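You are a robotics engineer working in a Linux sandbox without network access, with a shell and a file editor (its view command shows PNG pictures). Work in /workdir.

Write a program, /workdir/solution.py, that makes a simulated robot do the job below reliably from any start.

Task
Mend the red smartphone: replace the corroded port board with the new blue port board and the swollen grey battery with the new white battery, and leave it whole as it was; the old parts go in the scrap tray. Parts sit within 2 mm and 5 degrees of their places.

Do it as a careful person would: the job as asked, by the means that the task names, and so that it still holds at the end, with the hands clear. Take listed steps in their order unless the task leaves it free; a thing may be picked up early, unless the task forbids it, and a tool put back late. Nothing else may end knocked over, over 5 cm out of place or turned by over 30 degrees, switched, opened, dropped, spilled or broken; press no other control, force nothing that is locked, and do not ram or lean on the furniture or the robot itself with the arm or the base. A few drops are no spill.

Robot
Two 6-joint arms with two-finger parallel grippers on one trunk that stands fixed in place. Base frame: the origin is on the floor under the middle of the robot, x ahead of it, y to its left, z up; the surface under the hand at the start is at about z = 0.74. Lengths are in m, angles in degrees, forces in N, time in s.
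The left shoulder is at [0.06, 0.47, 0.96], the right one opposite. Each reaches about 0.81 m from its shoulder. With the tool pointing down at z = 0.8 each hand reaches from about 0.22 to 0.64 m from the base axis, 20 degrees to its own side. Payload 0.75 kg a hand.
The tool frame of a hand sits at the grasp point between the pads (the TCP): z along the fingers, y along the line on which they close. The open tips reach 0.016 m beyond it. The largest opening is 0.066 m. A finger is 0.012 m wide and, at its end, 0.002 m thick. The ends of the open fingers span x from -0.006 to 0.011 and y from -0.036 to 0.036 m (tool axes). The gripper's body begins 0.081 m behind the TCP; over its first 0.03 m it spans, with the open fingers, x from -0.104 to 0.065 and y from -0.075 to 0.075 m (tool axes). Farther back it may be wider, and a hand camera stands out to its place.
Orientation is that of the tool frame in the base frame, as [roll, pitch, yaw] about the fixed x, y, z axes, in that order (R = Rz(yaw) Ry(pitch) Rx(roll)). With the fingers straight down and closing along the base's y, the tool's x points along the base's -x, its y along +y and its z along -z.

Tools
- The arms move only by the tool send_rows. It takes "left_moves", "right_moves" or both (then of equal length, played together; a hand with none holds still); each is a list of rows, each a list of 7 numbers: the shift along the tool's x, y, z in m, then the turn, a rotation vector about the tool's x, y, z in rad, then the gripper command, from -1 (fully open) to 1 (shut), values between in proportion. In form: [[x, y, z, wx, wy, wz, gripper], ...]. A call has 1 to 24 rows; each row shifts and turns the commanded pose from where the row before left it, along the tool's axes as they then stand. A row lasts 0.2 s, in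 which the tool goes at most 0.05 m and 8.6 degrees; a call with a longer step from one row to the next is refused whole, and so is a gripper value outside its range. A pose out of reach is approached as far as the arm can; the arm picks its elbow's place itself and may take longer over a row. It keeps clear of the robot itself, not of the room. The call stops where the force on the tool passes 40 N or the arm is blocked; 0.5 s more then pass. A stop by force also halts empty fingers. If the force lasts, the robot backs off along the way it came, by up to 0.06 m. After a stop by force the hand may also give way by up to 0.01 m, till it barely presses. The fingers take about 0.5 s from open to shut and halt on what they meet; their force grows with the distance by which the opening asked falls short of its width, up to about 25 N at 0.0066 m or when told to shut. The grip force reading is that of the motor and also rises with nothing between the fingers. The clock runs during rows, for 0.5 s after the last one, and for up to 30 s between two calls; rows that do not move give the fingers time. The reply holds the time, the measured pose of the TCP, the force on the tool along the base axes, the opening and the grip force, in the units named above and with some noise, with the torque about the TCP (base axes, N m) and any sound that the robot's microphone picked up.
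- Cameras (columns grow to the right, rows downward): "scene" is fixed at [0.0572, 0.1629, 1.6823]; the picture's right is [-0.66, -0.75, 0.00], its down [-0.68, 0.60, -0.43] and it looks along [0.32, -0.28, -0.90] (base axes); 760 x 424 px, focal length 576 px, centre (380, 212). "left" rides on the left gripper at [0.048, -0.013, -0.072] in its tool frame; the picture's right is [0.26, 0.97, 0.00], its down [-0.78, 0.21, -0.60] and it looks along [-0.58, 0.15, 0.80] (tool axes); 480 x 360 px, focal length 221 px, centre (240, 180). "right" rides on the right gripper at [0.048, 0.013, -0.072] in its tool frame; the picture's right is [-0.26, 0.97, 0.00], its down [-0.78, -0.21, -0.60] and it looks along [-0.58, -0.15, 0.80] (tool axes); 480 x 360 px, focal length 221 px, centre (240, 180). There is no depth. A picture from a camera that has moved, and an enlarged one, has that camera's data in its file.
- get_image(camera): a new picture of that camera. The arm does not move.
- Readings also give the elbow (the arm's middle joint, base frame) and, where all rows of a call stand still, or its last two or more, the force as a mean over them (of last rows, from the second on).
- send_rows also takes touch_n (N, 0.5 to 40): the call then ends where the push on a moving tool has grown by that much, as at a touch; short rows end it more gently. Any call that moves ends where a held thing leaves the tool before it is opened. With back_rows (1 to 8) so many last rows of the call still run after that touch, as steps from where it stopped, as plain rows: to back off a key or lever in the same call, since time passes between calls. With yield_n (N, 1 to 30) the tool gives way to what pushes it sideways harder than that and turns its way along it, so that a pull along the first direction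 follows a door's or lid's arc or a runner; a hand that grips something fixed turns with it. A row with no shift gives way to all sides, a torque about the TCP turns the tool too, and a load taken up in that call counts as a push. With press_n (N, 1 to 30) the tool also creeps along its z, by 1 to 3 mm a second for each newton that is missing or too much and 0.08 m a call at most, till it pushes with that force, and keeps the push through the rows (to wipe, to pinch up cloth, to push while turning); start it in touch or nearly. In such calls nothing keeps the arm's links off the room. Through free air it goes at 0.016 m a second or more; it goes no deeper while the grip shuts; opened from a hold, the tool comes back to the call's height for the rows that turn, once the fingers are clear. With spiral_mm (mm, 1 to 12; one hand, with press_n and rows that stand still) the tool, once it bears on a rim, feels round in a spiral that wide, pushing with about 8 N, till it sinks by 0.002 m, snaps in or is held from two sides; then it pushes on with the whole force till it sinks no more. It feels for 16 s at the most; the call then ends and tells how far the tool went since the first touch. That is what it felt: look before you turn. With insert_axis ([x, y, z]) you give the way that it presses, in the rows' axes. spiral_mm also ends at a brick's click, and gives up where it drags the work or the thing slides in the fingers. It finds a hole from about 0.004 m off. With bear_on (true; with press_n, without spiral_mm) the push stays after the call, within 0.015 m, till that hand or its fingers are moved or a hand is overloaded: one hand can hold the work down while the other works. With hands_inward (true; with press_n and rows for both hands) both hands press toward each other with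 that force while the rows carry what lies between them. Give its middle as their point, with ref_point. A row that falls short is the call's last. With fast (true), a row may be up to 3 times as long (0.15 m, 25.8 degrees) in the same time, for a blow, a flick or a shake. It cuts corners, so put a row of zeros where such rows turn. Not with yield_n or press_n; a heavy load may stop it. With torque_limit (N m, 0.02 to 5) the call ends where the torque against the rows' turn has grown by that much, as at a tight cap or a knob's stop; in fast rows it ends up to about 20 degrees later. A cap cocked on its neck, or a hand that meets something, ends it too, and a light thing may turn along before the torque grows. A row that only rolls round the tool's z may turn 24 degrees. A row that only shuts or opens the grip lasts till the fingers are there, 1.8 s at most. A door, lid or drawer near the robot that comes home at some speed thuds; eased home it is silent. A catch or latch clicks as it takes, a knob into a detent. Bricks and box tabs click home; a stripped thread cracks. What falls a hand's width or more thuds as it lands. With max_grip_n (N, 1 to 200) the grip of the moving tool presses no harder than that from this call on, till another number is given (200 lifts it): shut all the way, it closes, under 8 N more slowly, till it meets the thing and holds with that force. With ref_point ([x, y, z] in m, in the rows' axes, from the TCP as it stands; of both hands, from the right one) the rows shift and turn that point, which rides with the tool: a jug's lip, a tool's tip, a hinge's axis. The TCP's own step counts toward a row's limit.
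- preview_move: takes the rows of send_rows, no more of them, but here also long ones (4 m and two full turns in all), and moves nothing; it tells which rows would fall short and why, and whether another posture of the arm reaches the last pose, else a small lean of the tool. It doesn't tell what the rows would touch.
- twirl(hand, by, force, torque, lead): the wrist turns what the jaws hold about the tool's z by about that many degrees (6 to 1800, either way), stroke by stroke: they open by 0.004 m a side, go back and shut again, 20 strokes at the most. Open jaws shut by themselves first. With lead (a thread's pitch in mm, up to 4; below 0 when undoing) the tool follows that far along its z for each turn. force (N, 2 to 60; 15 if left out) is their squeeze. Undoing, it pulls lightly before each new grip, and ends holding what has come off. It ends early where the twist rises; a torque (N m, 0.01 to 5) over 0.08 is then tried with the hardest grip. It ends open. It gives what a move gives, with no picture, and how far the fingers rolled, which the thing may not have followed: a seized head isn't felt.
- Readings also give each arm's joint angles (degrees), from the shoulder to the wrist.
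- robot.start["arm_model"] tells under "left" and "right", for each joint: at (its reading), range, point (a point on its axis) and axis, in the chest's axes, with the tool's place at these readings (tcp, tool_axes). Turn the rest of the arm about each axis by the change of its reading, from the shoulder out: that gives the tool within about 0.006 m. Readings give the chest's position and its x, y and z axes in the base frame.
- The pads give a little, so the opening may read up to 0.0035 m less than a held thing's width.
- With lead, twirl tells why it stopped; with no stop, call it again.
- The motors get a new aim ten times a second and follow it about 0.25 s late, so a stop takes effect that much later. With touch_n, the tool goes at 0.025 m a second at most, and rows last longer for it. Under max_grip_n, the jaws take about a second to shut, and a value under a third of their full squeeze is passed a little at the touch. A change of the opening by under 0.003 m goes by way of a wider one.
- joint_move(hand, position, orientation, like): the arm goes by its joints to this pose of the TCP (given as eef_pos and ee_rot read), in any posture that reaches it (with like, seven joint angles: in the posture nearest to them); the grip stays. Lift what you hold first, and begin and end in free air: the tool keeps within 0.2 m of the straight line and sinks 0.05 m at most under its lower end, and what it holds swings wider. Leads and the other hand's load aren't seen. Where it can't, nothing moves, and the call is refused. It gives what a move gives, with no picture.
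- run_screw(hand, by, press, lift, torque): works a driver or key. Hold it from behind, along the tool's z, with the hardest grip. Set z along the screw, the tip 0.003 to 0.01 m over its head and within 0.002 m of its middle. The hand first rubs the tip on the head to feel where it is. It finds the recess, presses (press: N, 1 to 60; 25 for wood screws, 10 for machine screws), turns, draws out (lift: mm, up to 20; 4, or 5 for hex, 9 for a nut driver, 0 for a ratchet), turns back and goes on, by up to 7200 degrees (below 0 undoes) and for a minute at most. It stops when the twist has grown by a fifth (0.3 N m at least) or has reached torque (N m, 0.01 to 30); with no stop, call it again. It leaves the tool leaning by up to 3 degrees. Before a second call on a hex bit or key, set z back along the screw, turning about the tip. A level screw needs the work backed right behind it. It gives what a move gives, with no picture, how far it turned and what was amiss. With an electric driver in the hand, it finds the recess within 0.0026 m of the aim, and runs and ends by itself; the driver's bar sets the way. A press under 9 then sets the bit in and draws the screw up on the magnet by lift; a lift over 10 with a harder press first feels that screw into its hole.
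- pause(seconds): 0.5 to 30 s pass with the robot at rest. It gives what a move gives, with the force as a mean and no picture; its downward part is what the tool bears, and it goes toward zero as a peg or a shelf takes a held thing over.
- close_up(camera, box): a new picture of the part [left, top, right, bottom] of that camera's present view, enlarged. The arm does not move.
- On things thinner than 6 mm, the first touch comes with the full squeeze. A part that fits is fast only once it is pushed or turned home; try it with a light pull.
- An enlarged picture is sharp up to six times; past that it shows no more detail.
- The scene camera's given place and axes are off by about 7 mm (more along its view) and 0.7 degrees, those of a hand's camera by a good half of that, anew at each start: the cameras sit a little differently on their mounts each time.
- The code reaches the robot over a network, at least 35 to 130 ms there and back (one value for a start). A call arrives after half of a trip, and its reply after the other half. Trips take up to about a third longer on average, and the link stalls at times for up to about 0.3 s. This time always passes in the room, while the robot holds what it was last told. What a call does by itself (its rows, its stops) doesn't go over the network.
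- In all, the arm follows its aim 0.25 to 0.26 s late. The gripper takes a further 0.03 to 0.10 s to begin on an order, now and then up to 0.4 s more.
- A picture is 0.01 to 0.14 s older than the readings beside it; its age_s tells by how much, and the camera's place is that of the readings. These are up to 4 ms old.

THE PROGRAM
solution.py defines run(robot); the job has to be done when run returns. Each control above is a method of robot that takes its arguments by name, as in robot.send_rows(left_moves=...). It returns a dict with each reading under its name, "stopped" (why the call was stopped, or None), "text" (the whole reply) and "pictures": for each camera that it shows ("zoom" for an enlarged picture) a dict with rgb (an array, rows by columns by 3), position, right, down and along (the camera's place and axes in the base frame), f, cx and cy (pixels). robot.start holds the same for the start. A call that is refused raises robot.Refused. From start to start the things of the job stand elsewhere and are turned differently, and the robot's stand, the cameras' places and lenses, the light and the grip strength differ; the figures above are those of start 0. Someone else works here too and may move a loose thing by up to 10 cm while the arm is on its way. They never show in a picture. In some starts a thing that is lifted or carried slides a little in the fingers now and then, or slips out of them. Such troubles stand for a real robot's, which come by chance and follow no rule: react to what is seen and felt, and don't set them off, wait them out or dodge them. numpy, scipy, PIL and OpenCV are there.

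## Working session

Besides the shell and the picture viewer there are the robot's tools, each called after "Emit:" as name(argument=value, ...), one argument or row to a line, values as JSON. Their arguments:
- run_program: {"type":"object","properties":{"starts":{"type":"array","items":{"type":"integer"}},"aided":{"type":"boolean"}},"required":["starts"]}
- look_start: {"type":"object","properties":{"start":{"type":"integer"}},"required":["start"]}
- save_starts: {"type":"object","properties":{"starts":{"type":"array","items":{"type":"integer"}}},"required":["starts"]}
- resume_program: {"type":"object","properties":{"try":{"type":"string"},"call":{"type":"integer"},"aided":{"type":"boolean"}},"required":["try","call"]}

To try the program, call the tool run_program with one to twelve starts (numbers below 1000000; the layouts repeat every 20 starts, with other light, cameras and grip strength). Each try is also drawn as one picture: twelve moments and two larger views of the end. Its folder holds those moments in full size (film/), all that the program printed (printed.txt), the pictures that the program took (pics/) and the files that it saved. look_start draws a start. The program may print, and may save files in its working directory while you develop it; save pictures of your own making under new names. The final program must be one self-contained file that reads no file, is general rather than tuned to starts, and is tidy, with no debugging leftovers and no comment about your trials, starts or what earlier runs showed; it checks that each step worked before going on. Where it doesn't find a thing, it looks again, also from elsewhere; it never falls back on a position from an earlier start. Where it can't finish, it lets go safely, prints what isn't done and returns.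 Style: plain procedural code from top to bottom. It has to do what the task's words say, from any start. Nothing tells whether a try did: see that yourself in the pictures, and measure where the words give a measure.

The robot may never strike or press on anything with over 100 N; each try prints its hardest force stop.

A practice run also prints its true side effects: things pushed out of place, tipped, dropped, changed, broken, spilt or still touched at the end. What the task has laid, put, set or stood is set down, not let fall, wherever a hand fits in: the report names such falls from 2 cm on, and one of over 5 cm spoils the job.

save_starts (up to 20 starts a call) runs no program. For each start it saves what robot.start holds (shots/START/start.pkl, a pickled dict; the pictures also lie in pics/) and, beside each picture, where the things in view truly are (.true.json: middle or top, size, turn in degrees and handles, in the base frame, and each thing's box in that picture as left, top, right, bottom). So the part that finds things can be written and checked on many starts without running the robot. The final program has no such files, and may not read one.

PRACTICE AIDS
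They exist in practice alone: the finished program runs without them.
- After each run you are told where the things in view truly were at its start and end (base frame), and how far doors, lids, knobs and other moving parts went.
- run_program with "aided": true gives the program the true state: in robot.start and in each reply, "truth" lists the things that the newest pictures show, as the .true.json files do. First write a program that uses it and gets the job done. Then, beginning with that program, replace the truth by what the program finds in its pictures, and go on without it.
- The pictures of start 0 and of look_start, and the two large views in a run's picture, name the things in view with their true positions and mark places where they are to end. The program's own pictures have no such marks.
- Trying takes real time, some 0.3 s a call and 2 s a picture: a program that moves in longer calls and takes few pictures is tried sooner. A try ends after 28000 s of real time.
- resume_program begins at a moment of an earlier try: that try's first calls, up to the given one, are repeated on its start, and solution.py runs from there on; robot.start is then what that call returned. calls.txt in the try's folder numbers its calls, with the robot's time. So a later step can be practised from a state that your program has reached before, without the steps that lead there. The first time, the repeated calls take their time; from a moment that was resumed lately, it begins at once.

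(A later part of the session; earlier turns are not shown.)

```bash
cd /workdir; cat src/e_things.py
```

```text
# ---------------------------------------------------------------- the things of the job

def make_thing(name, size, rim, tint, marks, place, corner=2.0, solids=None,
               seat=None, aside=None, depth=0.0, snaps=False, share=0.5):
    """A thing's frame lies in the middle of its underside.

    `rim` is the profile of its sides as (inset, height) and `marks` are edges on it.
    A part has a `seat` in the phone and a spot `aside` on the mat; `depth` is how far
    over its underside the fingers end, and `snaps` whether it latches in its seat.
    It counts as seen when more than this `share` of its edges is found."""
    half_x, half_y, height = size
    return SimpleNamespace(
        name=name, half_x=half_x, half_y=half_y, height=height, rim=rim, tint=tint, corner=corner,
        marks=np.vstack(marks + [np.zeros((0, 12))]), place=flat(*place), depth=depth,
        seat=seat and flat(*seat), aside=aside and flat(*aside), snaps=snaps, latched=snaps,
        solids=solids or [((-half_x, -half_y, 0), size)], share=share, face=None, lost=False, failed=[])


def make_board(name, place, aside, tint, dark):
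    marks = [rectangle(-4.7, 0, 2.8, 3.2, 4.3, REDDER if tint[1] > 0 else WARMER, 0.6, 1.5),
             rectangle(5.0, 6.0, 2.3, 1.35, 4.45, dark, 0.6, 1.5),
             rectangle(3.55, -5.0, 2.3, 2.0, 2.0, dark, 0.6, 1.5)]
    for s in (-1, 1):
        marks += [circle(0, 17 * s, 1.6, 3.2, (0.9, 0, -0.4)),
                  rectangle(0, 22.95 * s, 2.8, 5.45, 2.5, (0.9, 0, -0.2), 0.6, 1.5)]
    return make_thing(name, (8, 26, 2.8), [(0.2, 0.8), (0.2, 1.6)], tint, marks, place,
                      seat=BOARD_SEAT, aside=aside, depth=-0.6)


def make_battery(name, place, aside):
    marks = [rectangle(-2.15, 0, 5, 27.7, 24.4, LIGHTER, 2)]
    marks += [rectangle(28.1, y, 5, 1.5, 1.4, WARMER, 0.4, 1.0, "NLR") for y in (4.6, 8.3, 12)]
    return make_thing(name, (30.5, 25, 5), [], DARKER, marks, place, seat=BATTERY_SEAT, aside=aside, depth=-0.3)


def make_things():
    """Everything at the place where the mat's outlines and the phone's build let one expect it."""
    frame = [rectangle(-69.5, 0, 22.9, 7.5, 19.8, LIGHTER, 1.5, 2, "LR"),
             rectangle(-4.5, 0, 24.55, 31.4, 22, LIGHTER, 1.5, 2.5, "FLR"),
             rectangle(-47, 0, 24.55, 8.8, 22, LIGHTER, 1.5, 2, "FLR"),
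             rectangle(47.1, -10.7, 31.3, 8.6, 13.5, LIGHTER, 2, 2.5),
             rectangle(33.7, 14.3, 31.35, 5.4, 9.0, LIGHTER, 2, 2.5)]
    body = [((-87.5, -44.5, 0), (87.5, 44.5, 9.4)), ((-76, -19, 0), (76, 19, 21)),
            ((-61, -30, 19), (61, 30, 22.5)), ((27, -27, 22), (59, 27, 31)), ((-59.5, -27, 22), (-56.3, 27, 31)),
            ((-38.1, -22, 22), (-36.1, 22, 27.4)), ((-56, -22, 22), (27, 22, 23.6))]
    tray = [((-54.6, -64.6, 0), (54.6, 64.6, 2.5))]
    tray += [((-54.6, y - 2, 0), (54.6, y + 2, 16.6)) for y in (-62.6, 62.6)]
    tray += [((x - 2, -64.6, 0), (x + 2, 64.6, 16.6)) for x in (-52.6, 52.6)]
    return SimpleNamespace(
        phone=make_thing("phone", (88, 45, 9.6), [(0.1, 6), (0, 9.15), (1.0, 9.95)], (0.4, -0.3, -0.5), frame,
                         (0, 0), corner=6, solids=body),
        tray=make_thing("scrap tray", (55, 65, 17.6), [(0, 0), (0, 17)], WARMER, [], (35, 215),
                        corner=12, solids=tray),
        cover=make_thing("back cover", (61.8, 29.85, 9.8), [(0.5, 0), (0, 8.4), (0.95, 9.6)], REDDER,
                         [circle(49.8, 15, 9.9, 4.75, (-0.2, 0.6, 0.6), 24)], COVER_SEAT,
                         corner=8, seat=COVER_SEAT, aside=COVER_SPOT, depth=1.5, snaps=True),
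        speaker=make_thing("speaker bar", (8, 26, 3.1), [], DARKER,
                           [rectangle(0, 0, 3.1, 5.88, 11.52, LIGHTER, 1.5, 0.7)], SPEAKER_SEAT,
                           seat=SPEAKER_SEAT, aside=SPEAKER_REST, depth=0.2, snaps=True, share=0.9),
        old_board=make_board("corroded port board", BOARD_SEAT, RELAY_SPOT, (-0.5, 1, -0.5), (0, -1, 0)),
        new_board=make_board("new port board", BOARD_REST, BOARD_REST, (0, -1, 0.5), (0, -0.2, -0.8)),
        old_battery=make_battery("swollen battery", BATTERY_SEAT, RELAY_SPOT),
        new_battery=make_battery("new battery", BATTERY_REST, BATTERY_REST))


def edges_of(thing, eye):
    """A thing's marks and outline as they are seen from `eye`, a point in its frame."""
    edges = [thing.marks]
    for side, half, toward in (("F", thing.half_x, eye[0]), ("N", thing.half_x, -eye[0]),
                               ("L", thing.half_y, eye[1]), ("R", thing.half_y, -eye[1])):
        if thing.rim:
            inset, z = max(thing.rim, key=lambda p: (half - p[0] - toward) / (eye[2] - p[1]))
            edges.append(rectangle(0, 0, z, thing.half_x - inset, thing.half_y - inset, thing.tint,
                                   thing.corner, 2.5, side))
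    edges = np.vstack(edges)
    own = [box(pose(-eye), low, high) for low, high in thing.solids] if thing.seat is None else []
    return edges[~hidden(edges[:, :3] - eye, own)]


def corners_of(thing, z=0.0):
    return apply(thing.place, [(x * thing.half_x, y * thing.half_y, z) for x in (-1, 1) for y in (-1, 1)])


def top_of(thing):
    return corners_of(thing, thing.height)[:, 2].max()


def place_of(arm, thing):
    return tip_of(arm) @ arm.grip if thing is arm.held else thing.place


def occluders(arm, but=None):
    """The solids that may hide an edge, in the camera's frame."""
    to_camera = inv(camera_at(arm, arm.q))
    return finger_solids(arm) + [box(to_camera @ place_of(arm, thing), low, high)
                                 for thing in vars(arm.things).values() if thing is not but
                                 for low, high in thing.solids]


def plan_view(view, matrix, xs, ys, z):
    """A grid of points on one level of a frame, in the camera's frame, and their colours."""
    points = apply(matrix, np.stack(np.meshgrid(xs, ys, [z], indexing="ij"), -1)[:, :, 0])
    pixels = np.clip(project(view, points), -9, 999).astype(np.float32)
    return points, cv2.remap(view.rgb, pixels, None, cv2.INTER_LINEAR, borderMode=cv2.BORDER_REPLICATE)


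def tones_of(rgb):
    """Log brightness and the three colours' shares."""
    light = rgb.mean(-1, keepdims=True) + 10
    return np.concatenate([np.log(light), (rgb + 10) / light - 1], -1)


def face_of(view, thing, matrix, solids):
    """The tones of a part's top in cells of 1 mm; NaN where it is not in plain view."""
    xs, ys = (np.arange(1.5 - int(half), int(half) - 1) for half in (thing.half_x, thing.half_y))
    points, colours = plan_view(view, matrix, xs, ys, thing.height)
    points = points.reshape(-1, 3)
    face = tones_of(cv2.GaussianBlur(colours, (0, 0), 0.8))
    face[(hidden(points, solids) | ~in_view(view, points)).reshape(face.shape[:2])] = np.nan
    return face


def likeness(first, second):
    """How alike two faces are in colour and fine pattern; 1 at best."""
    shown = ~np.isnan(first + second)[..., 0]
    if shown.mean() < 0.4:
        return 0.0
    patterns = []
    for face in (first, second):
        around = (cv2.GaussianBlur(np.where(shown, face[..., 0], 0), (0, 0), 5)[shown]
                  / cv2.GaussianBlur(shown.astype(np.float32), (0, 0), 5)[shown])
        pattern = np.c_[np.tanh(10 * (face[shown][:, 0] - around)), 1.5 * face[shown][:, 1:]].ravel()
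        patterns.append(pattern / (np.linalg.norm(pattern) + 1e-9))
    return float(patterns[0] @ patterns[1])


def matching_place(arm, thing, around):
    """The place near `around`, level or tilted, at which the newest picture best shows a part's face.

    Poses are rows of the top's middle, its tilt vector and its turn. Many are drawn
    at random, and the best one of each neighbourhood is then improved step by step."""
    random = np.random.default_rng(0)
    to_camera = inv(camera_at(arm, arm.q))
    frame = to_camera @ level(around, 0)
    picture = tones_of(cv2.GaussianBlur(arm.lens.rgb, (0, 0), 1.2))
    cells = random.permutation(np.argwhere(~np.isnan(thing.face[..., 0])))[:120]
    wanted = thing.face[tuple(cells.T)]
    rim = rectangle(0, 0, 0, thing.half_x, thing.half_y, LINE, 2, np.hypot(thing.half_x, thing.half_y) / 7)
    points = np.vstack([np.c_[cells + 0.5 - np.array(thing.face.shape[:2]) / 2, np.zeros(len(cells))],
                        rim[:, :3] + 2.5 * rim[:, 6:9], rim[:, :3] - 2.5 * rim[:, 6:9]])

    def rotations(poses):
        return (Rotation.from_rotvec(poses[:, 3:] * (1, 1, 0)).as_matrix()
                @ Rotation.from_rotvec(poses[:, 3:] * (0, 0, 1)).as_matrix())

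    def match(poses):
        axes, middles = frame[:3, :3] @ rotations(poses), apply(frame, poses[:, :3])
        pixels = project(arm.lens, points @ axes.transpose(0, 2, 1) + middles[:, None]).astype(np.float32)
        seen, inner, outer = np.split(cv2.remap(picture, pixels, None, cv2.INTER_LINEAR),
                                      [len(cells), len(cells) + len(rim)], 1)
        shade, known = (tones[..., 0] - tones[..., 0].mean(-1, keepdims=True) for tones in (seen, wanted))
        score = (0.7 * shade @ known / (np.linalg.norm(shade, axis=1) + 0.3) / np.linalg.norm(known)
                 + np.minimum(np.abs(inner - outer).mean(2) / 0.3, 1).mean(1)
                 - 2.5 * np.abs(seen - wanted)[..., 1:].mean((1, 2)) - 0.2 * np.abs((seen - wanted)[..., 0].mean(1)))
        facing = -(axes[:, :, 2] * middles).sum(1) / np.linalg.norm(middles, axis=1)
        return np.where((facing > 0.3) & (np.abs(poses[:, 2] - 22) < 22) & (np.hypot(*poses.T[3:5]) < 1.2), score, -9)

    poses = random.normal(size=(150000, 6)) * (45, 45, 0, 0.45, 0.45, 0.45)
    poses[:, 2] = random.uniform(2, 40, len(poses))
    poses[::2, 3:5] *= 0.2
    poses = poses[np.argsort(-np.concatenate([match(part) for part in np.split(poses, 15)]))]
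    poses = poses[np.sort(np.unique(np.round(poses[:, :2] / 10), axis=0, return_index=True)[1])[:120]]
    for scale in np.geomspace(1, 0.12, 16):
        steps = random.normal(size=(len(poses), 80, 7)) * (2, 2, 2, 0.12, 0.12, 0.07, 0.04) * scale
        steps[..., :3] += steps[..., 6:] * (poses[:, None, :3] - inv(frame)[:3, 3])
        steps[:, 0] = 0
        trials = poses[:, None] + steps[..., :6]
        poses = trials[np.arange(len(poses)), match(trials.reshape(-1, 6)).reshape(len(poses), -1).argmax(1)]
    poses = poses[np.argsort(-match(poses))[:40]]
    places = [level(around, 0) @ pose(middle, rotation) @ flat(0, 0, -thing.height)
              for middle, rotation in zip(poses[:, :3], rotations(poses))]
    return max(places, key=lambda place: likeness(
        face_of(arm.lens, thing, to_camera @ place, finger_solids(arm)), thing.face))


def likely_poses(view, thing, guess, radius, turns, count):
    """Slide and turn a thing's edges in its own plane; the poses that match the picture best."""
    edges = edges_of(thing, inv(guess)[:3, 3])
    size = np.hypot(thing.half_x, thing.half_y)
    cell = float(np.clip(size / 40, 0.7, 1.5))
    inner, rim = int(radius / cell), int(size / cell) + 12
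    steps = np.arange(-inner - rim, inner + rim + 1) * cell
    plan = cv2.GaussianBlur(plan_view(view, guess, steps, steps, thing.height)[1], (0, 0), 1.1)
    slopes = np.concatenate(np.gradient(plan, axis=(0, 1)), 2) / (plan.max(2, keepdims=True) + 15)
    eye = inv(guess)[:3, 3]
    edges[:, :2] = eye[:2] + (edges[:, :2] - eye[:2]) * (eye[2] - thing.height) / (eye[2] - edges[:, 2:3])
    edges = edges[::len(edges) // 100 + 1]
    stride = np.degrees(2 * cell / size)
    yaws = np.arange(-int(turns / stride), int(turns / stride) + 1) * stride
    scores = np.zeros((len(yaws), 2 * inner + 1, 2 * inner + 1), np.float32)
    for score, yaw in zip(scores, yaws):
        for sample in placed(flat(0, 0, 0, yaw), edges):
            row, column = np.clip(np.round(sample[:2] / cell).astype(int), -rim, rim) + rim
            window = slopes[row:row + len(score), column:column + len(score)]
            score += np.clip(window @ np.outer(sample[6:8], sample[9:]).ravel().astype(np.float32), -0.03, 0.06)
    poses = []
    for _ in range(count):
        index, row, column = np.unravel_index(scores.argmax(), scores.shape)
        poses.append(guess @ flat((row - inner) * cell, (column - inner) * cell, 0, yaws[index]))
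        scores[max(0, index - 4):index + 5, max(0, row - 4):row + 5, max(0, column - 4):column + 5] = -np.inf
    return poses


def measure(arm, thing, expected, spread, radius=6, turns=8, count=2, least=25):
    """Fit a thing near its expected pose in the newest picture; the fit with its `place`, or None.

    A part that is not plainly where it was must also have the face that it had.
    If the arm creeps while it looks, it looks again."""
    camera = camera_at(arm, arm.q)
    solids = occluders(arm, thing)
    twins = [place_of(arm, other) for other in vars(arm.things).values()
             if other is not thing and other.height == thing.height]
    tries = []
    for guess in likely_poses(arm.lens, thing, inv(camera) @ expected, radius, turns, count):
        if all(np.linalg.norm(gap(camera @ guess, twin)[:3]) > 12 for twin in twins):
            edges = edges_of(thing, inv(guess)[:3, 3])
            tries.append((fit([arm.lens], edges, guess, spread, [2.5, 1.5, 1.0], solids), guess, edges))
    if not tries:
        return None
    found, guess, edges = max(tries, key=lambda entry: entry[0].good)
    points = apply(found.pose, edges[:, :3])
    points = points[in_view(arm.lens, points) & ~hidden(points, solids)]
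    if found.share > 0.25 and len(points) and (np.ptp(project(arm.lens, points), axis=0) < (330, 240)).all():
        close = zoom(arm, points)
        if arm.ready and np.linalg.norm(gap(close.pose, arm.lens.pose)[:3]) > 0.45:
            take_reading(arm, arm.robot.pause(seconds=0.5))
            locate(arm)
            return measure(arm, thing, expected, spread, radius, turns, count, least)
        found = fit([close], edges, guess, spread, [1.5, 1.0, 0.6, 0.5], solids, start=found.pose)
    found.place = camera @ found.pose
    arm.seen = found
    if found.share < thing.share or found.good < least:
        return None
    if thing.seat is not None and thing is not arm.held:
        found.face = face_of(arm.lens, thing, found.pose, solids)
        unmoved = found.share > 0.8 and found.good > 60 and np.linalg.norm(gap(found.place, thing.place)[:3]) < 2.5
        if thing.face is not None and not unmoved and likeness(found.face, thing.face) < 0.5:
            return None
    return found
```

```bash
cd /workdir; cat src/f_moves.py
```

```text
# ---------------------------------------------------------------- getting about

def within_reach(arm, tip):
    """The pose itself, or the nearest one toward the shoulder that the arm gets to."""
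    toward = apply(inv(arm.mat), arm.points[1])[:2] - tip[:2, 3]
    toward *= 5 / np.linalg.norm(toward)
    for _ in range(80):
        if reaches(arm, tip) and keeps_over_mat(tip):
            break
        tip = shifted(tip, *toward)
    return tip


def keeps_over_mat(tip):
    """Whether the gripper's body stays above the things and short of the leaflet beyond the mat."""
    corners = apply(tip, [(x, y, -97) for x in (-106, 63) for y in (-75, 75)])
    return (corners[:, 0] < 145 + 0.35 * corners[:, 2]).all() and corners[:, 2].min() > 28


def travel(arm, goal, height=TRAVEL_HEIGHT):
    """Go to a pose by way of a height at which the fingers and their load clear everything."""
    here = tip_of(arm)
    way = gap(goal, here)
    if np.linalg.norm(way[:2]) > 6 or np.linalg.norm(way[3:]) > 0.25:
        if here[2, 3] < height - 3:
            move(arm, at_height(here, height), 10)
        if goal[2, 3] < height:
            move(arm, at_height(goal, height))
            locate(arm)
    move(arm, goal, 30 if goal[2, 3] >= height else 10)


def park(arm):
    if arm.mat is not None and tip_of(arm)[2, 3] < 100:
        move(arm, within_reach(arm, at_height(tip_of(arm), 110)))
    anchor(arm, downward(270, arm.sign * 320, 1000))
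    arm.parked = True


def find_mat(arm):
    """Find where the mat lies: roughly by the red cover in its middle, then by its lines."""
    cover = arm.things.cover
    arm.parked = False
    for x, y in ((330, -50), (300, 30), (400, -120), (300, -150), (400, 20), (250, -50)):
        arm.mat = flat(x + 70, y, MAT_LEVEL)
        move(arm, within_reach(arm, downward(-70, 0, 170)))
        take_picture(arm)
        seen = measure(arm, cover, cover.place, spread_of(10, 5), 130, 40, 6)
        if seen:
            arm.mat = arm.mat @ level(seen.place, 0)
            move(arm, within_reach(arm, downward(-70, 0, 170)))
            if locate(arm):
                return
    require(False, "the phone was not found")


def calibrate(arm):
    """Learn the arm's errors from several views of the mat, then where its fingers are."""
    seen = 0
    for x, y, z, lean, yaw in ((-70, 30, 170, 0, 0), (-90, 120, 130, 10, -15), (-30, 150, 110, 0, 15),
                               (-110, 60, 150, 15, 0), (-60, 180, 160, 0, -25), (-50, 80, 120, 5, 20)):
        if seen < 3:
            move(arm, within_reach(arm, downward(x, y * arm.sign, z, lean, yaw * arm.sign)))
            seen += locate(arm)
    require(seen >= 2, "the mat's lines were not recognised")
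    for x, y, z in ((-70, 190, 70), (-90, 250, 60), (-80, 100, 90)):
        move(arm, within_reach(arm, downward(x, y * arm.sign, z)))
        locate(arm)
        if calibrate_fingers(arm):
            arm.ready = True
            return
    require(False, "the fingers were not recognised")


def take_over(arm):
    """Make this the working arm, with the other one out of its way."""
    if not arm.other.parked:
        park(arm.other)
    arm.parked = False
    if not arm.ready:
        calibrate(arm)


# ---------------------------------------------------------------- finding things

def seat_miss(things, thing, place):
    """How far a part is from its seat: across and in height (mm), and in angle (degrees)."""
    miss = untwist(inv(things.phone.place @ thing.seat) @ place)
    return np.hypot(*miss[:2]), miss[2], np.degrees(np.linalg.norm(miss[3:]))


def lies_in(things, holder, thing):
    """Whether a part lies in the phone, at or near its seat, or in the tray."""
    if thing.seat is None:
        return False
    if holder is things.phone:
        across, height, angle = seat_miss(things, thing, thing.place)
        return across < 6 and abs(height) < 9 and angle < 20
    return holder is things.tray and (np.abs(apply(inv(holder.place), corners_of(thing))) < (54, 64, 15)).all()


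def note_place(things, thing, place):
    """Note where a thing is; what lies in it goes with it."""
    for part in vars(things).values():
        if lies_in(things, thing, part):
            part.place = place @ inv(thing.place) @ part.place
    thing.place = place


def shows_ends(seen):
    return np.abs(seen.edges[:, 6]).sum() > 20


def follow_phone(arm):
    """Locate the hand, and follow the phone, whose holder stands loose on the mat.

    Where only its long sides show, its place along its length is kept."""
    locate(arm)
    phone = arm.things.phone
    spread = spread_of((1, 1, 0.5), (0.2, 0.2, 0.5))
    seen = measure(arm, phone, level(phone.place, 0), spread, 0, 0, 1, least=12)
    if not seen or seen.share < 0.8:
        wider = measure(arm, phone, level(phone.place, 0), spread, 12, 8, 3)
        seen = wider if wider and shows_ends(wider) else seen
    if seen:
        along = 0 if shows_ends(seen) else untwist(inv(seen.place) @ phone.place)[0]
        note_place(arm.things, phone, seen.place @ flat(along, 0))
    return bool(seen)


def see(arm, thing, doubt=1.0):
    """Look at a thing that should be where it was. Tells whether it is."""
    things = arm.things
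    if thing is things.phone:
        return follow_phone(arm)
    if lies_in(things, things.phone, thing):
        follow_phone(arm)
    else:
        locate(arm)
    seen = measure(arm, thing, thing.place, spread_of((3, 3, 1.5 * doubt), (2 * doubt, 2 * doubt, 5)))
    if seen:
        note_place(things, thing, seen.place)
        if thing.seat is not None and thing.face is None:
            thing.face = seen.face
    return bool(seen)


def search(arm, thing, around):
    """Look for a thing all over the newest picture: by its face if that is known, and by its edges."""
    spread = spread_of((4, 4, 7), (8, 8, 6))
    seen = thing.face is not None and measure(arm, thing, matching_place(arm, thing, around), spread, 0, 0, 1)
    return seen or measure(arm, thing, level(around, 3), spread, 130, 90, 8)


def go_look(arm, x, y, z):
    """Go to a place to look from. With a load the hand keeps low, and keeps the load level."""
    view = pose((x, y, TRAVEL_HEIGHT), inv(arm.grip)[:3, :3]) if arm.held else downward(x, y, z, arm.lean)
    travel(arm, within_reach(arm, view))


def visit(arm, thing, doubt=1.0):
    """Go over to a thing and look at it. Tells whether it is where it was."""
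    x, y = thing.place[:2, 3]
    go_look(arm, x - max(0, thing.half_x - 40), y, max(top_of(thing) + 17, 45))
    return see(arm, thing, doubt)


def find(arm, thing):
    """Bring a thing's place up to date. If it has moved, search for it from all around."""
    things = arm.things
    if not thing.lost:
        if visit(arm, thing):
            return
        if lies_in(things, things.phone, thing) and not follow_phone(arm):
            find(arm, things.phone)
            if visit(arm, thing):
                return
    print(f"the {thing.name} is not where it was; searching")
    lost_at = thing.place
    for x, y, z in ((-30, 0, 90), (-70, 50, 90), (-70, -50, 90), (20, 70, 90), (20, -70, 90), (-120, 0, 110),
                    (50, 0, 70), (-20, 130, 70), (-20, -130, 70)):
        go_look(arm, lost_at[0, 3] + x, lost_at[1, 3] + y, z)
        locate(arm)
        seen = search(arm, thing, shifted(lost_at, x + 30, y))
        if seen:
            note_place(things, thing, seen.place)
            if -8 < corners_of(thing)[:, 2].min() < FRAME_TOP + 6 and visit(arm, thing, 4):
                thing.lost = False
                return
            note_place(things, thing, lost_at)
    require(False, f"the {thing.name} was not found")


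def holding(arm):
    return -4 < arm.width - arm.span < 1.5


def see_in_hand(arm):
    """Measure in the newest picture how the held part sits between the fingers."""
    thing = arm.held
    require(holding(arm), f"the {thing.name} slipped out of the fingers")
    seen = measure(arm, thing, place_of(arm, thing), spread_of((3, 1, 2), (1.5, 5, 1.5)))
    if seen:
        arm.grip = inv(tip_of(arm)) @ seen.place
    return bool(seen)


# ---------------------------------------------------------------- room for parts and fingers

def obstacles(things, but):
    """The mat, its rests and all things but one, as solids in the mat frame."""
    solids = [box(pose(), (-999, -999, -99), (999, 999, 0))]
    solids += [box(flat(x, y), (-a, -b, 0), (a, b, REST_TOP - 0.5)) for x, y, a, b in RESTS]
    return solids + [box(thing.place, low, high) for thing in vars(things).values() if thing is not but
                     for low, high in thing.solids]


def touches(points, solids):
    return any((points @ planes[:, :3].T < planes[:, 3]).all(1).any() for planes in solids)


def has_room(things, thing, place):
    """Whether a part at this place lies on the mat, with room for the fingers all around."""
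    a, b = thing.half_x + 8, thing.half_y + 8
    points = apply(place, [(x, y, 2) for x in np.linspace(-a, a, int(a / 3)) for y in np.linspace(-b, b, int(b / 3))])
    return (np.abs(points[:, :2]) < (130, 315)).all() and not touches(points, obstacles(things, thing))


def free_spots(things, thing):
    """Places where a part can be laid, the nearest to its own spot first."""
    spots = [flat(x, y) for x in range(-100, 61, 10) for y in range(-260, 261, 10)]
    spots.sort(key=lambda spot: np.linalg.norm(spot[:2, 3] - thing.aside[:2, 3]))
    return (spot for spot in [thing.aside] + spots if has_room(things, thing, spot))


def resting(thing):
    """A part's place, without the little tilt that is only noise."""
    return level(thing.place) if tilt_of(thing.place) < 4 else thing.place


def hold_of(depth, lean, yaw=0, offset=0):
    """A pose of the fingertips in a part's frame."""
    return flat(0, 0, 0, yaw) @ downward(offset, 0, depth + FINGER_HALF * np.sin(np.radians(lean)), lean)


def holds_for(things, thing):
    """The ways to take a part as it lies: the plain ones by the middle of its sides first."""
    solids = obstacles(things, thing)
    tilted = tilt_of(resting(thing)) > 1
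    sides = [(0, thing.half_x, 2 * thing.half_y)] + [(yaw, thing.half_y, 2 * thing.half_x) for yaw in (90, -90)]
    ways = [(yaw, share * (half - 4), span) for share in (0, 0.5, -0.5, 1, -1) for yaw, half, span in sides]
    for play in (11, 5, 2.5):
        for yaw, offset, span in ways:
            opening = min(span + play, FULL_OPENING)
            fingers = [(x * (FINGER_HALF + FINGER_TAPER * z), s * y, 0.4 - z)
                       for x in (-1, 0, 1) for s in (-1, 1) for z in (0, 3, 6, 10, 15, 21, 28)
                       for y in np.linspace(span / 2 + 1.2, opening / 2 + FINGER_END + FINGER_SLOPE * z, 4)]
            plain = not (yaw or offset or tilted)
            depths = np.arange(thing.depth - (0 if plain else 1.2), thing.height - 1.3, 0.4)
            for lean in range(0, 26, 4) if span < opening - 2 else ():
                for depth in depths:
                    hold = hold_of(depth, lean, yaw, offset)
                    if not touches(apply(resting(thing) @ hold, fingers), solids):
                        yield SimpleNamespace(pose=hold, span=span, opening=opening, lean=lean, depth=depth,
                                              way=(yaw, offset), plain=plain)
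                        break


def gets_to(arm, hold, *places):
    """Whether the arm can take this hold of a part at all these places, within the wrist's range."""
    tips = [place @ hold for place in places]
    return all(reaches(arm, tip) and keeps_over_mat(tip) and -120 < yaw_of(tip) * arm.sign < 102 for tip in tips)


# ---------------------------------------------------------------- picking and placing

def pick_up(arm, thing, hold):
    """Take a part by its sides, lift it out and see how it sits in the hand."""
    def over(z):
        return resting(thing) @ flat(0, 0, z) @ hold.pose

    thing.failed.append(hold.way)
    set_opening(arm, hold.opening)
    planned = thing.place
    travel(arm, over(thing.height + 4), TRAVEL_HEIGHT if hold.plain else max(TRAVEL_HEIGHT, top_of(thing) + 15))
    require(see(arm, thing) and np.linalg.norm(gap(thing.place, planned)[:3]) < 4,
            f"the {thing.name} is no longer where it was")
    settle(arm, over(thing.height + 3), 0.8, 1.5, 0.8)
    move(arm, over(0), 3, learn=False)
    settle(arm, over(0), 1.5, 0.5, 1.5, tries=8)
    tip = tip_of(arm)
    miss = untwist(inv(over(0)) @ tip)
    require(np.linalg.norm(miss[:2]) < 3 and (-0.3 * thing.height if hold.plain else -3) < miss[2] < 1.2,
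            f"the fingers did not get down beside the {thing.name}")
    arm.held, arm.span, arm.grip = thing, hold.span, inv(tip @ flat(0, -miss[1])) @ resting(thing)
    set_opening(arm, hold.span - 10)
    if not -2.2 < arm.width - hold.span < 1.5:
        let_go(arm)
        require(False, f"the fingers did not close squarely on the {thing.name}")

    start = tip_of(arm)
    move(arm, shifted(start, z=8), 3, learn=False)
    aim = arm.aim
    for force in range(3, 20, 3):
        if tip_of(arm)[2, 3] < start[2, 3] + 4.5:
            bear(arm, aim, force)
    if tip_of(arm)[2, 3] < start[2, 3] + 4.5:
        move(arm, start, 3, learn=False)
        let_go(arm)
        require(False, f"the {thing.name} does not come out")
    move(arm, shifted(start, z=16), 8)
    thing.failed.clear()
    if tilt_of(thing.place) > 8:
        move(arm, level(thing.place, max(thing.place[2, 3] + 16, TRAVEL_HEIGHT)) @ inv(arm.grip), 8)
    locate(arm)
    see_in_hand(arm)


def let_go(arm):
    """Take the arm's strain off the part, open the fingers and draw them up clear of it."""
    thing, here = arm.held, tip_of(arm)
    thing.place = here @ arm.grip
    arm.held = None
    bear(arm, led(arm, arm.q), -1.5)
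    set_opening(arm, arm.span + 9)
    move(arm, shifted(here, z=thing.height + 14), 5, learn=False)


def set_down(arm, target):
    """Lay the held part down at a level place."""
    travel(arm, shifted(target, z=7) @ inv(arm.grip))
    locate(arm)
    see_in_hand(arm)
    goal = target @ inv(arm.grip)
    settle(arm, shifted(goal, z=4), 1.2, 2.0, 1.5)
    for sink in (1, 2, 3):
        move(arm, shifted(goal, z=-sink), 3, learn=False)
        if gap(tip_of(arm), goal)[2] < 1.2:
            break
    require(holding(arm), f"the {arm.held.name} slipped out of the fingers")
    let_go(arm)


def watch(arm):
    """Measure the phone and the held part in one picture; how far the part is from its seat."""
    follow_phone(arm)
    require(see_in_hand(arm), f"the {arm.held.name} is not seen in the hand")
    return seat_miss(arm.things, arm.held, place_of(arm, arm.held))


def is_seated(thing, across, height, angle):
    return across < (2.0 if thing.latched else 1.4) and abs(height) < 1.1 and angle < 5


def push_in(arm):
    """Push the held part into its seat, harder only while it is seen to be on its way in."""
    aim = arm.aim
    for force in (3, 5, 8, 12):
        across, height, _ = watch(arm)
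        if not arm.held.latched and (across > 1.8 or (force > 3 and (across > 1.2 or height > 1.6))):
            return False
        bear(arm, aim, -force)
        if is_seated(arm.held, *watch(arm)):
            return True
    return False


def put_in(arm, hold):
    """Bring the held part over its seat, feed it in and let it go there."""
    thing, phone = arm.held, arm.things.phone
    drop = FRAME_TOP + 1.2 - thing.seat[2, 3]
    thing.latched = False

    def goal(x, y, z):
        return phone.place @ flat(x, y, z) @ thing.seat @ inv(arm.grip)

    travel(arm, goal(0, 0, drop + 7))
    if not follow_phone(arm):
        find(arm, phone)
        travel(arm, goal(0, 0, drop + 7))
    for x, y in ((0, 0), (0, 0), (0, 0), (0.7, 0), (-0.7, 0), (0, 0.7), (0, -0.7)):
        move(arm, goal(x, y, drop + 2), 4, learn=False)
        watch(arm)
        require(tilt_of(hold.pose @ arm.grip) < 10, f"the {thing.name} has turned in the fingers")
        settle(arm, goal(x, y, drop), 0.4, 0.7, 0.5, tries=20)
        move(arm, goal(x, y, -1.5), 2, learn=False)
        if push_in(arm):
            let_go(arm)
            return
        move(arm, goal(x, y, drop + 9), 4, learn=False)
    require(False, f"the {thing.name} does not go into its seat")


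def press_home(arm, thing):
    """Press a seated part from above with the fingertips, so that its latch is sure to take."""
    def over(z):
        return thing.place @ hold_of(thing.height + z, max(arm.lean, 8), offset=FINGER_HALF)

    set_opening(arm, 22)
    travel(arm, over(5))
    settle(arm, over(3), 1.5, 1.5, 2.0)
    move(arm, over(-1.5), 2, learn=False)
    aim = arm.aim
    for force in (4, 9):
        bear(arm, aim, -force)
    thing.latched = abs(gap(tip_of(arm), over(0))[2]) < 2.5
    bear(arm, led(arm, arm.q), 0)
    move(arm, over(14), 5, learn=False)
    set_opening(arm, FULL_OPENING)


def recover(arm):
    """After trouble: note a part that is lost, rise, and lay down one that is still held."""
    thing = arm.held
    if thing and not holding(arm):
        place = place_of(arm, thing)
        if np.linalg.norm(gap(place, thing.place)[:3]) > 10:
            thing.place, thing.lost = place, True
        arm.held = None
        set_opening(arm, max(arm.width, arm.span) + 6)
    here = tip_of(arm)
    if here[2, 3] < TRAVEL_HEIGHT:
        move(arm, at_height(here, TRAVEL_HEIGHT), 5, learn=False)
    anchor(arm, forward(arm, arm.aim)[0])
    if arm.held:
        spots = (spot for spot in free_spots(arm.things, thing) if gets_to(arm, inv(arm.grip), spot))
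        set_down(arm, next(spots, thing.place))
```

```bash
cd /workdir; cat src/g_job.py; cat src/0_head.py; cat dev/devlib.py dev/stub.py
```

```text
# ---------------------------------------------------------------- the job

def target_of(things, thing, where):
    if where == "in the phone":
        return things.phone.place @ thing.seat
    if where == "in the tray":
        return level(things.tray.place, TRAY_FLOOR) @ flat(14 if thing is things.old_battery else -31, 0)
    return next(free_spots(things, thing))


def is_there(things, thing, where):
    if where == "in the phone":
        across, height, angle = seat_miss(things, thing, thing.place)
        return is_seated(thing, across, height, angle) and (not thing.snaps or thing.latched and height < 0.7)
    if where == "in the tray":
        return lies_in(things, things.tray, thing)
    return thing.place[2, 3] < REST_TOP + 3 and tilt_of(thing.place) < 5 and has_room(things, thing, thing.place)


def finish(arm, thing, where):
    """Press a part home if it latches and lies in its seat. Tells whether it is then where it belongs."""
    things = arm.things
    across, height, angle = seat_miss(things, thing, thing.place)
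    if where == "in the phone" and thing.snaps and across < 2 and abs(height) < 1.8 and angle < 5:
        press_home(arm, thing)
        if not see(arm, thing):
            find(arm, thing)
    return is_there(things, thing, where)


def effort(thing, arm, hold):
    """How awkward a hold is: slanted, tight, shallow, narrow, off the middle, failed before, with the other arm."""
    return (180 - tilt_of(resting(thing) @ hold.pose) - (hold.opening - hold.span) + 3 * hold.depth
            + 15 * (hold.span < 20) + 0.7 * abs(hold.way[1]) + 12 * (not hold.plain)
            + 15 * thing.failed.count(hold.way) + 5 * arm.parked)


def plan(arms, thing, target):
    """The arm and the hold for moving a part, and a spot on the way if it needs a second hold."""
    things = arms[0].things
    options = [(arm, hold) for hold in holds_for(things, thing) for arm in arms
               if gets_to(arm, hold.pose, resting(thing))]
    options.sort(key=lambda option: effort(thing, *option))
    for arm, hold in options:
        if hold.plain and thing.failed.count(hold.way) < 3 and gets_to(arm, hold.pose, target):
            return arm, hold, None
    for spot in free_spots(things, thing):
        if any(gets_to(arm, hold_of(0, 20), shifted(spot, y=-6 * arm.sign), target) for arm in arms):
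            for arm, hold in options:
                if gets_to(arm, hold.pose, spot):
                    return arm, hold, spot
    require(False, f"no hand gets to the {thing.name}")


def transfer(arms, thing, where, troubled):
    """Move a part once, and tell whether it is then seen to be where it belongs.

    After trouble the working arm first looks where the part is."""
    things = arms[0].things
    arm = next(arm for arm in arms if not arm.parked)
    if not troubled:
        arm, hold, _ = plan(arms, thing, target_of(things, thing, where))
        arm.lean = hold.lean
    arm.latch = thing if thing.snaps else things.speaker
    take_over(arm)
    if troubled and where == "in the phone" and not thing.lost:
        visit(arm, things.phone)
    find(arm, thing)
    if finish(arm, thing, where):
        return True
    chosen, hold, spot = plan(arms, thing, target_of(things, thing, where))
    if chosen is not arm:
        return False
    pick_up(arm, thing, hold)
    sunk = -(hold.pose @ arm.grip)[2, 3]
    if spot is not None:
        set_down(arm, spot)
    elif where != "in the phone":
        if where == "in the tray":
            find(arm, things.tray)
        set_down(arm, target_of(things, thing, where))
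    elif sunk > 0.3 * thing.height + 0.4 and has_room(things, thing, thing.place):
        print(f"the {thing.name} hangs low in the fingers; taking it anew")
        set_down(arm, resting(thing))
    else:
        put_in(arm, hold)
    if not see(arm, thing):
        find(arm, thing)
    return finish(arm, thing, where)


def calm(arms):
    """Bring the working arm back to an empty hand in free air."""
    for arm in arms:
        for _ in range(3):
            try:
                if not arm.parked:
                    recover(arm)
                break
            except (RuntimeError, arm.robot.Refused) as trouble:
                print(f"the {arm.side} hand is not free yet: {trouble}")


def bring(arms, thing, where):
    """Move a part until it is where it belongs, mending what goes wrong on the way."""
    troubled = False
    for _ in range(16):
        try:
            if transfer(arms, thing, where, troubled):
                return True
            troubled = False
        except (RuntimeError, arms[0].robot.Refused) as trouble:
            print(f"trouble with the {thing.name}: {trouble}")
            troubled = True
            calm(arms)
            if any(arm.held for arm in arms):
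                break
    return False


def run(robot):
    things = make_things()
    left, right = arms = [make_arm(robot, side, things) for side in ("left", "right")]
    left.other, right.other = right, left
    steps = [(things.cover, "aside"), (things.old_battery, "in the tray"),
             (things.speaker, "aside"), (things.old_board, "in the tray"),
             (things.new_board, "in the phone"), (things.speaker, "in the phone"),
             (things.new_battery, "in the phone"), (things.cover, "in the phone")]
    try:
        for arm in arms:
            park(arm)
        find_mat(right)
        take_over(right)
        left.mat = right.mat @ inv(twist(right.errors[6:12]))
        while steps and bring(arms, *steps[0]):
            thing, _ = steps.pop(0)
            if thing is things.new_battery and not things.speaker.latched:
                steps.insert(0, (things.speaker, "in the phone"))
        for arm in arms:
            if not arm.parked and not arm.held:
                park(arm)
    except (RuntimeError, robot.Refused) as trouble:
        print(f"stopping: {trouble}")
    for thing, where in steps:
        print(f"not done: the {thing.name} is not {where}")
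    if not steps:
        print("the phone is mended and the old parts are in the scrap tray")
import re
from types import SimpleNamespace

import cv2
import numpy as np
from numpy.linalg import inv
from scipy.ndimage import gaussian_filter1d
from scipy.spatial.transform import Rotation

# Gripper. The tip frame has the tool's axes and lies midway between the fingers' ends.
FULL_OPENING = 66.0
TIP_IN_TOOL = (2.5, 0.0, 16.0)
FINGER_HALF, FINGER_END, FINGER_TAPER, FINGER_SLOPE = 5.05, 1.57, 0.19, 0.445

# How far (degrees) each joint's aim must lie beyond the joint to hold it up and to drag it.
SAG = np.array([0, 0, -0.1, 0, -0.04, 0])
SAG_PER_LEVER = np.array([0, 0.0024, 0.0012, 0.003, 0.0006, 0])
FRICTION = np.array([0.27, 0.3, 0.2, 0.1, 0.06, 0.24])
FRICTION_PER_SAG = np.array([0, 0.31, 0.28, 0, 0, 0])
STIFFNESS = np.array([43.0, 265.0, 227.0, 10.0, 37.0, 10.0])
BIG_JOINTS = np.array([True, True, True, False, False, True])
STRAIGHTEST_ELBOW = np.radians(15)

# Calibrated on the way: joint offsets, the mat's pose and the camera's seat on the hand.
ERROR_PRIOR = np.r_[np.radians([1.5, 1.5, 2, 4, 3, 4]), 25, 25, 4, np.radians([0.2, 0.2, 4]),
                    3, 3, 3, np.radians([0.4, 0.4, 0.4])]

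MAT_LEVEL = 748.0
OUTLINES = [(0, 0, 94.6, 51.7), (55, -125, 37.0, 31.6), (-55, -125, 14.65, 32.6),
            (-69.9, 110.25, 14.75, 32.8), (0, -234.8, 74.6, 41.65)]
RESTS = [(55, -125, 24, 19), (-55, -125, 6.7, 19), (-70, 110, 6.7, 19)]
LINE, LIGHTER, DARKER = (0, 0, 0), (0.33, 0.33, 0.33), (-0.33, -0.33, -0.33)
REDDER, BLUER, WARMER = (1.0, -0.5, -0.5), (-0.7, 0.0, 0.7), (0.7, 0.0, -0.7)
REST_TOP, TRAY_FLOOR, FRAME_TOP, TRAVEL_HEIGHT = 6.6, 3.6, 31.6, 43.0
COVER_SPOT, RELAY_SPOT = (0, -235, 0), (10, 98, 0)
SPEAKER_REST, BOARD_REST, BATTERY_REST = (-70, 110, 7.3), (-55, -125, REST_TOP), (55, -125, REST_TOP)
BOARD_SEAT, SPEAKER_SEAT = (-47.4, 0, 24.6), (-47.4, 0, 27.6)
BATTERY_SEAT, COVER_SEAT = (-4.9, 0, 24.6), (0, 0, 23.3)
import glob,pickle,time
for _f in sorted(glob.glob('/workdir/src/*.py')): exec(compile(open(_f).read(),_f,'exec'),globals())
np.set_printoptions(precision=2,suppress=True,linewidth=170)
import builtins
DEBUG=[None]
def print(*a):
    if DEBUG[0] is None: return builtins.print(*a)
    builtins.print(*a,file=DEBUG[0],flush=True)
    if not str(a[0]).startswith((' ','=')): builtins.print(*a)
def strip(arm):
    return SimpleNamespace(**{k:v for k,v in vars(arm).items() if k not in('robot',)})
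def draw(view,edges,T,col=(255,0,255),scale=1,im=None):
    if im is None:
        im=np.clip(view.rgb,0,255).astype('u1')
        if scale!=1: im=cv2.resize(im,None,fx=scale,fy=scale,interpolation=cv2.INTER_CUBIC)
    X=apply(T,edges[:,:3])
    for u in (project(view,X[X[:,2]>10])+.5)*scale-.5: cv2.circle(im,tuple(np.clip(np.round(u),-9999,9999).astype(int).tolist()),0 if scale==1 else 1,col,-1)
    return im
def show_pose(T): return np.r_[T[:3,3],Rotation.from_matrix(T[:3,:3]).as_euler('xyz',degrees=True)]
LAG=[]
_glide=glide
def glide(arm,path,learn=True,*a,**k):
    q0=arm.q.copy();r=_glide(arm,path,learn,*a,**k)
    LAG.append(dict(side=arm.side,q0=q0,path=np.array(path),q=arm.q.copy(),aim=arm.aim.copy(),learn=learn,held=arm.held is not None))
    return r
class Spy:
    def __init__(s,robot): s._r=robot;s.start=robot.start;s.Refused=robot.Refused;s.truth={};s.n=0;s.pics=0;s.note(robot.start)
    def note(s,r):
        for t in r.get('truth') or []:
            if 'centre' in t: s.truth[t['name']]=t
    def __getattr__(s,n):
        f=getattr(s._r,n)
        def g(**k):
            r=f(**k);s.note(r);s.n+=1;s.pics+=n in('get_image','close_up')
            e=[l for l in r['text'].split('\n') if 'heard' in l or 'stopped' in l]
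            if e: print(f'  !c{s.n}',e)
            return r
        return g
    def where(s,name):
        t=[v for k,v in s.truth.items() if name in k][0];c=np.array(s.truth['clamped phone']['centre'])*1000;c[2]=748
        return (np.array(t['centre'])*1000-c).round().tolist(),t['yaw']+90,t['tilt']
def extra(t): return [l for l in t.split('\n') if l.strip() and 'mean' not in l and not l.startswith(('left','right','clock','chest','truth'))]

LOG=[];SPY=[None]
_measure=measure;_zoom=zoom;_locate=locate;_take=take_reading
def pack(v): return SimpleNamespace(jpg=cv2.imencode('.png',np.clip(v.rgb,0,255).astype('u1'))[1],f=v.f,centre=v.centre)
def unpack(v): return SimpleNamespace(rgb=cv2.imdecode(v.jpg,1).astype("f4"),f=v.f,centre=v.centre,pose=np.eye(4))
def freeze(arm):
    import copy
    d={k:v for k,v in vars(arm).items() if k not in('robot','other','lens','found','seen','things','held','latch')}
    d['places']={k:t.place.copy() for k,t in vars(arm.things).items()}
    d['faces']={k:t.face for k,t in vars(arm.things).items()}
    d['held']=[k for k,t in vars(arm.things).items() if t is arm.held]
    return d
def key_of(arm,thing): return [k for k,t in vars(arm.things).items() if t is thing][0]
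ZOOMS=[];PACKED={}
def packed(v):
    if not hasattr(v,'p'): v.p=pack(v)
    return v.p
def zoom(arm,*a,**k):
    v=_zoom(arm,*a,**k);ZOOMS.append(v);return v
def measure(arm,thing,expected,spread,*a,**k):
    ZOOMS.clear();st=freeze(arm);arm.seen=SimpleNamespace(pose=np.eye(4),good=0,share=0);r=_measure(arm,thing,expected,spread,*a,**k)
    if SPY[0]:
        T=camera_at(arm,arm.q)
        LOG.append(dict(kind='measure',n=SPY[0].n,state=st,thing=key_of(arm,thing),expected=expected,spread=spread,args=a,lens=packed(arm.lens),zooms=[packed(z) for z in ZOOMS],T=T,pose=T@arm.seen.pose,good=arm.seen.good,share=arm.seen.share,ok=r is not None))
        print(f'   m{len(LOG)-1} c{SPY[0].n}',thing.name,'HELD' if thing is arm.held else '',r is not None,arm.seen.good,round(arm.seen.share,2),show_pose(T@arm.seen.pose),'like %.2f'%likeness(arm.seen.face,thing.face) if hasattr(arm.seen,'face') and thing.face is not None else '')
    return r
def locate(arm):
    st=freeze(arm);t0=tip_of(arm);r=_locate(arm)
    if SPY[0]:
        LOG.append(dict(kind='locate',n=SPY[0].n,state=st,lens=packed(arm.lens),T=camera_at(arm,arm.q),good=arm.found.good,share=arm.found.share,ok=r))
        j=gap(tip_of(arm),t0)[:3]
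        if not r or np.abs(j).max()>1: print(f'   l{len(LOG)-1} c{SPY[0].n}',arm.side,r,arm.found.good,round(arm.found.share,2),'jump',j,'tip',tip_of(arm)[:3,3])
    return r
def take_reading(arm,reply):
    _take(arm,reply)
    if SPY[0] and getattr(arm,'ready',0): TRACE.append((SPY[0].n,arm.side,show_pose(tip_of(arm)),arm.width,np.array(reply[arm.side+'_ft_force'])))
TRACE=[]
_transfer=transfer;_watch=watch;_bear=bear;_pick=pick_up
def transfer(arms,thing,where,troubled):
    print(f'== c{SPY[0].n}',thing.name,where);r=_transfer(arms,thing,where,troubled)
    print(f'=> c{SPY[0].n}',r,gap(thing.place,target_of(arms[0].things,thing,where))*[1,1,1,57,57,57]);return r
def watch(arm):
    r=_watch(arm);m=untwist(inv(arm.things.phone.place@arm.held.seat)@place_of(arm,arm.held))*[1,1,1,57,57,57]
    print(f'  w c{SPY[0].n}',m);return r
def bear(arm,aim,force):
    _bear(arm,aim,force);print(f'  bear c{SPY[0].n}',force)
def pick_up(arm,thing,hold):
    print(f'  hold c{SPY[0].n}',arm.side,'lean',hold.lean,'open',hold.opening,'way',hold.way,hold.plain,hold.pose[:3,3])
    _pick(arm,thing,hold);print(f'  picked c{SPY[0].n}',inv(arm.grip)[:3,3],round(arm.width,1))
import os
DROP=float(open('/workdir/dev/drop.txt').read());_move=move;DROPPED=set();RNG=np.random.default_rng()
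def move(arm,tip,*a,**k):
    if DROP and arm.held and np.linalg.norm(gap(tip,tip_of(arm))[:2])>60 and (arm.held.name,arm.held.place[2,3]>20) not in DROPPED:
        DROPPED.add((arm.held.name,arm.held.place[2,3]>20))
        if RNG.random()<DROP:
            _move(arm,between(tip_of(arm),tip,RNG.random()),*a,**k);print('TEST DROP',arm.held.name,tip_of(arm)[:3,3].round().tolist())
            set_opening(arm,arm.span+4);set_opening(arm,arm.span-10);require(False,'test drop')
    _move(arm,tip,*a,**k)
_run=run
def dev_run(robot):
    SPY[0]=Spy(robot);DEBUG[0]=open('debug.txt','w')
    try: _run(SPY[0])
    finally:
        pickle.dump(LOG,open('log.pkl','wb'));pickle.dump(LAG,open('lag.pkl','wb'));pickle.dump(TRACE,open('trace.pkl','wb'))
_press=press_home
def press_home(arm,thing):
    print(f'  press c{SPY[0].n}',np.array(seat_miss(arm.things,thing,thing.place)),thing.latched);_press(arm,thing);print(f'  pressed c{SPY[0].n}',thing.latched)
FOOL=float(open('/workdir/dev/fool.txt').read());_bring=bring
def fool(things,t):
    a=RNG.uniform(0,2*np.pi);d=RNG.uniform(40,100);p=t.place
    new=shifted(p@flat(0,0,0,RNG.uniform(-25,25)),d*np.cos(a),d*np.sin(a))
    print('TEST FOOL',t.name,(new-p)[:2,3].round().tolist(),round(yaw_of(new)));note_place(things,t,new)
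def bring(arms,thing,where):
    things=arms[0].things
    if FOOL:
        if where=='in the tray' and RNG.random()<FOOL: fool(things,things.tray)
        if where=='in the phone' and RNG.random()<FOOL: fool(things,thing)
        if RNG.random()<FOOL/3: fool(things,things.phone)
    return _bring(arms,thing,where)
import sys; sys.path.insert(0,'/workdir/dev')
from devlib import dev_run as run
```

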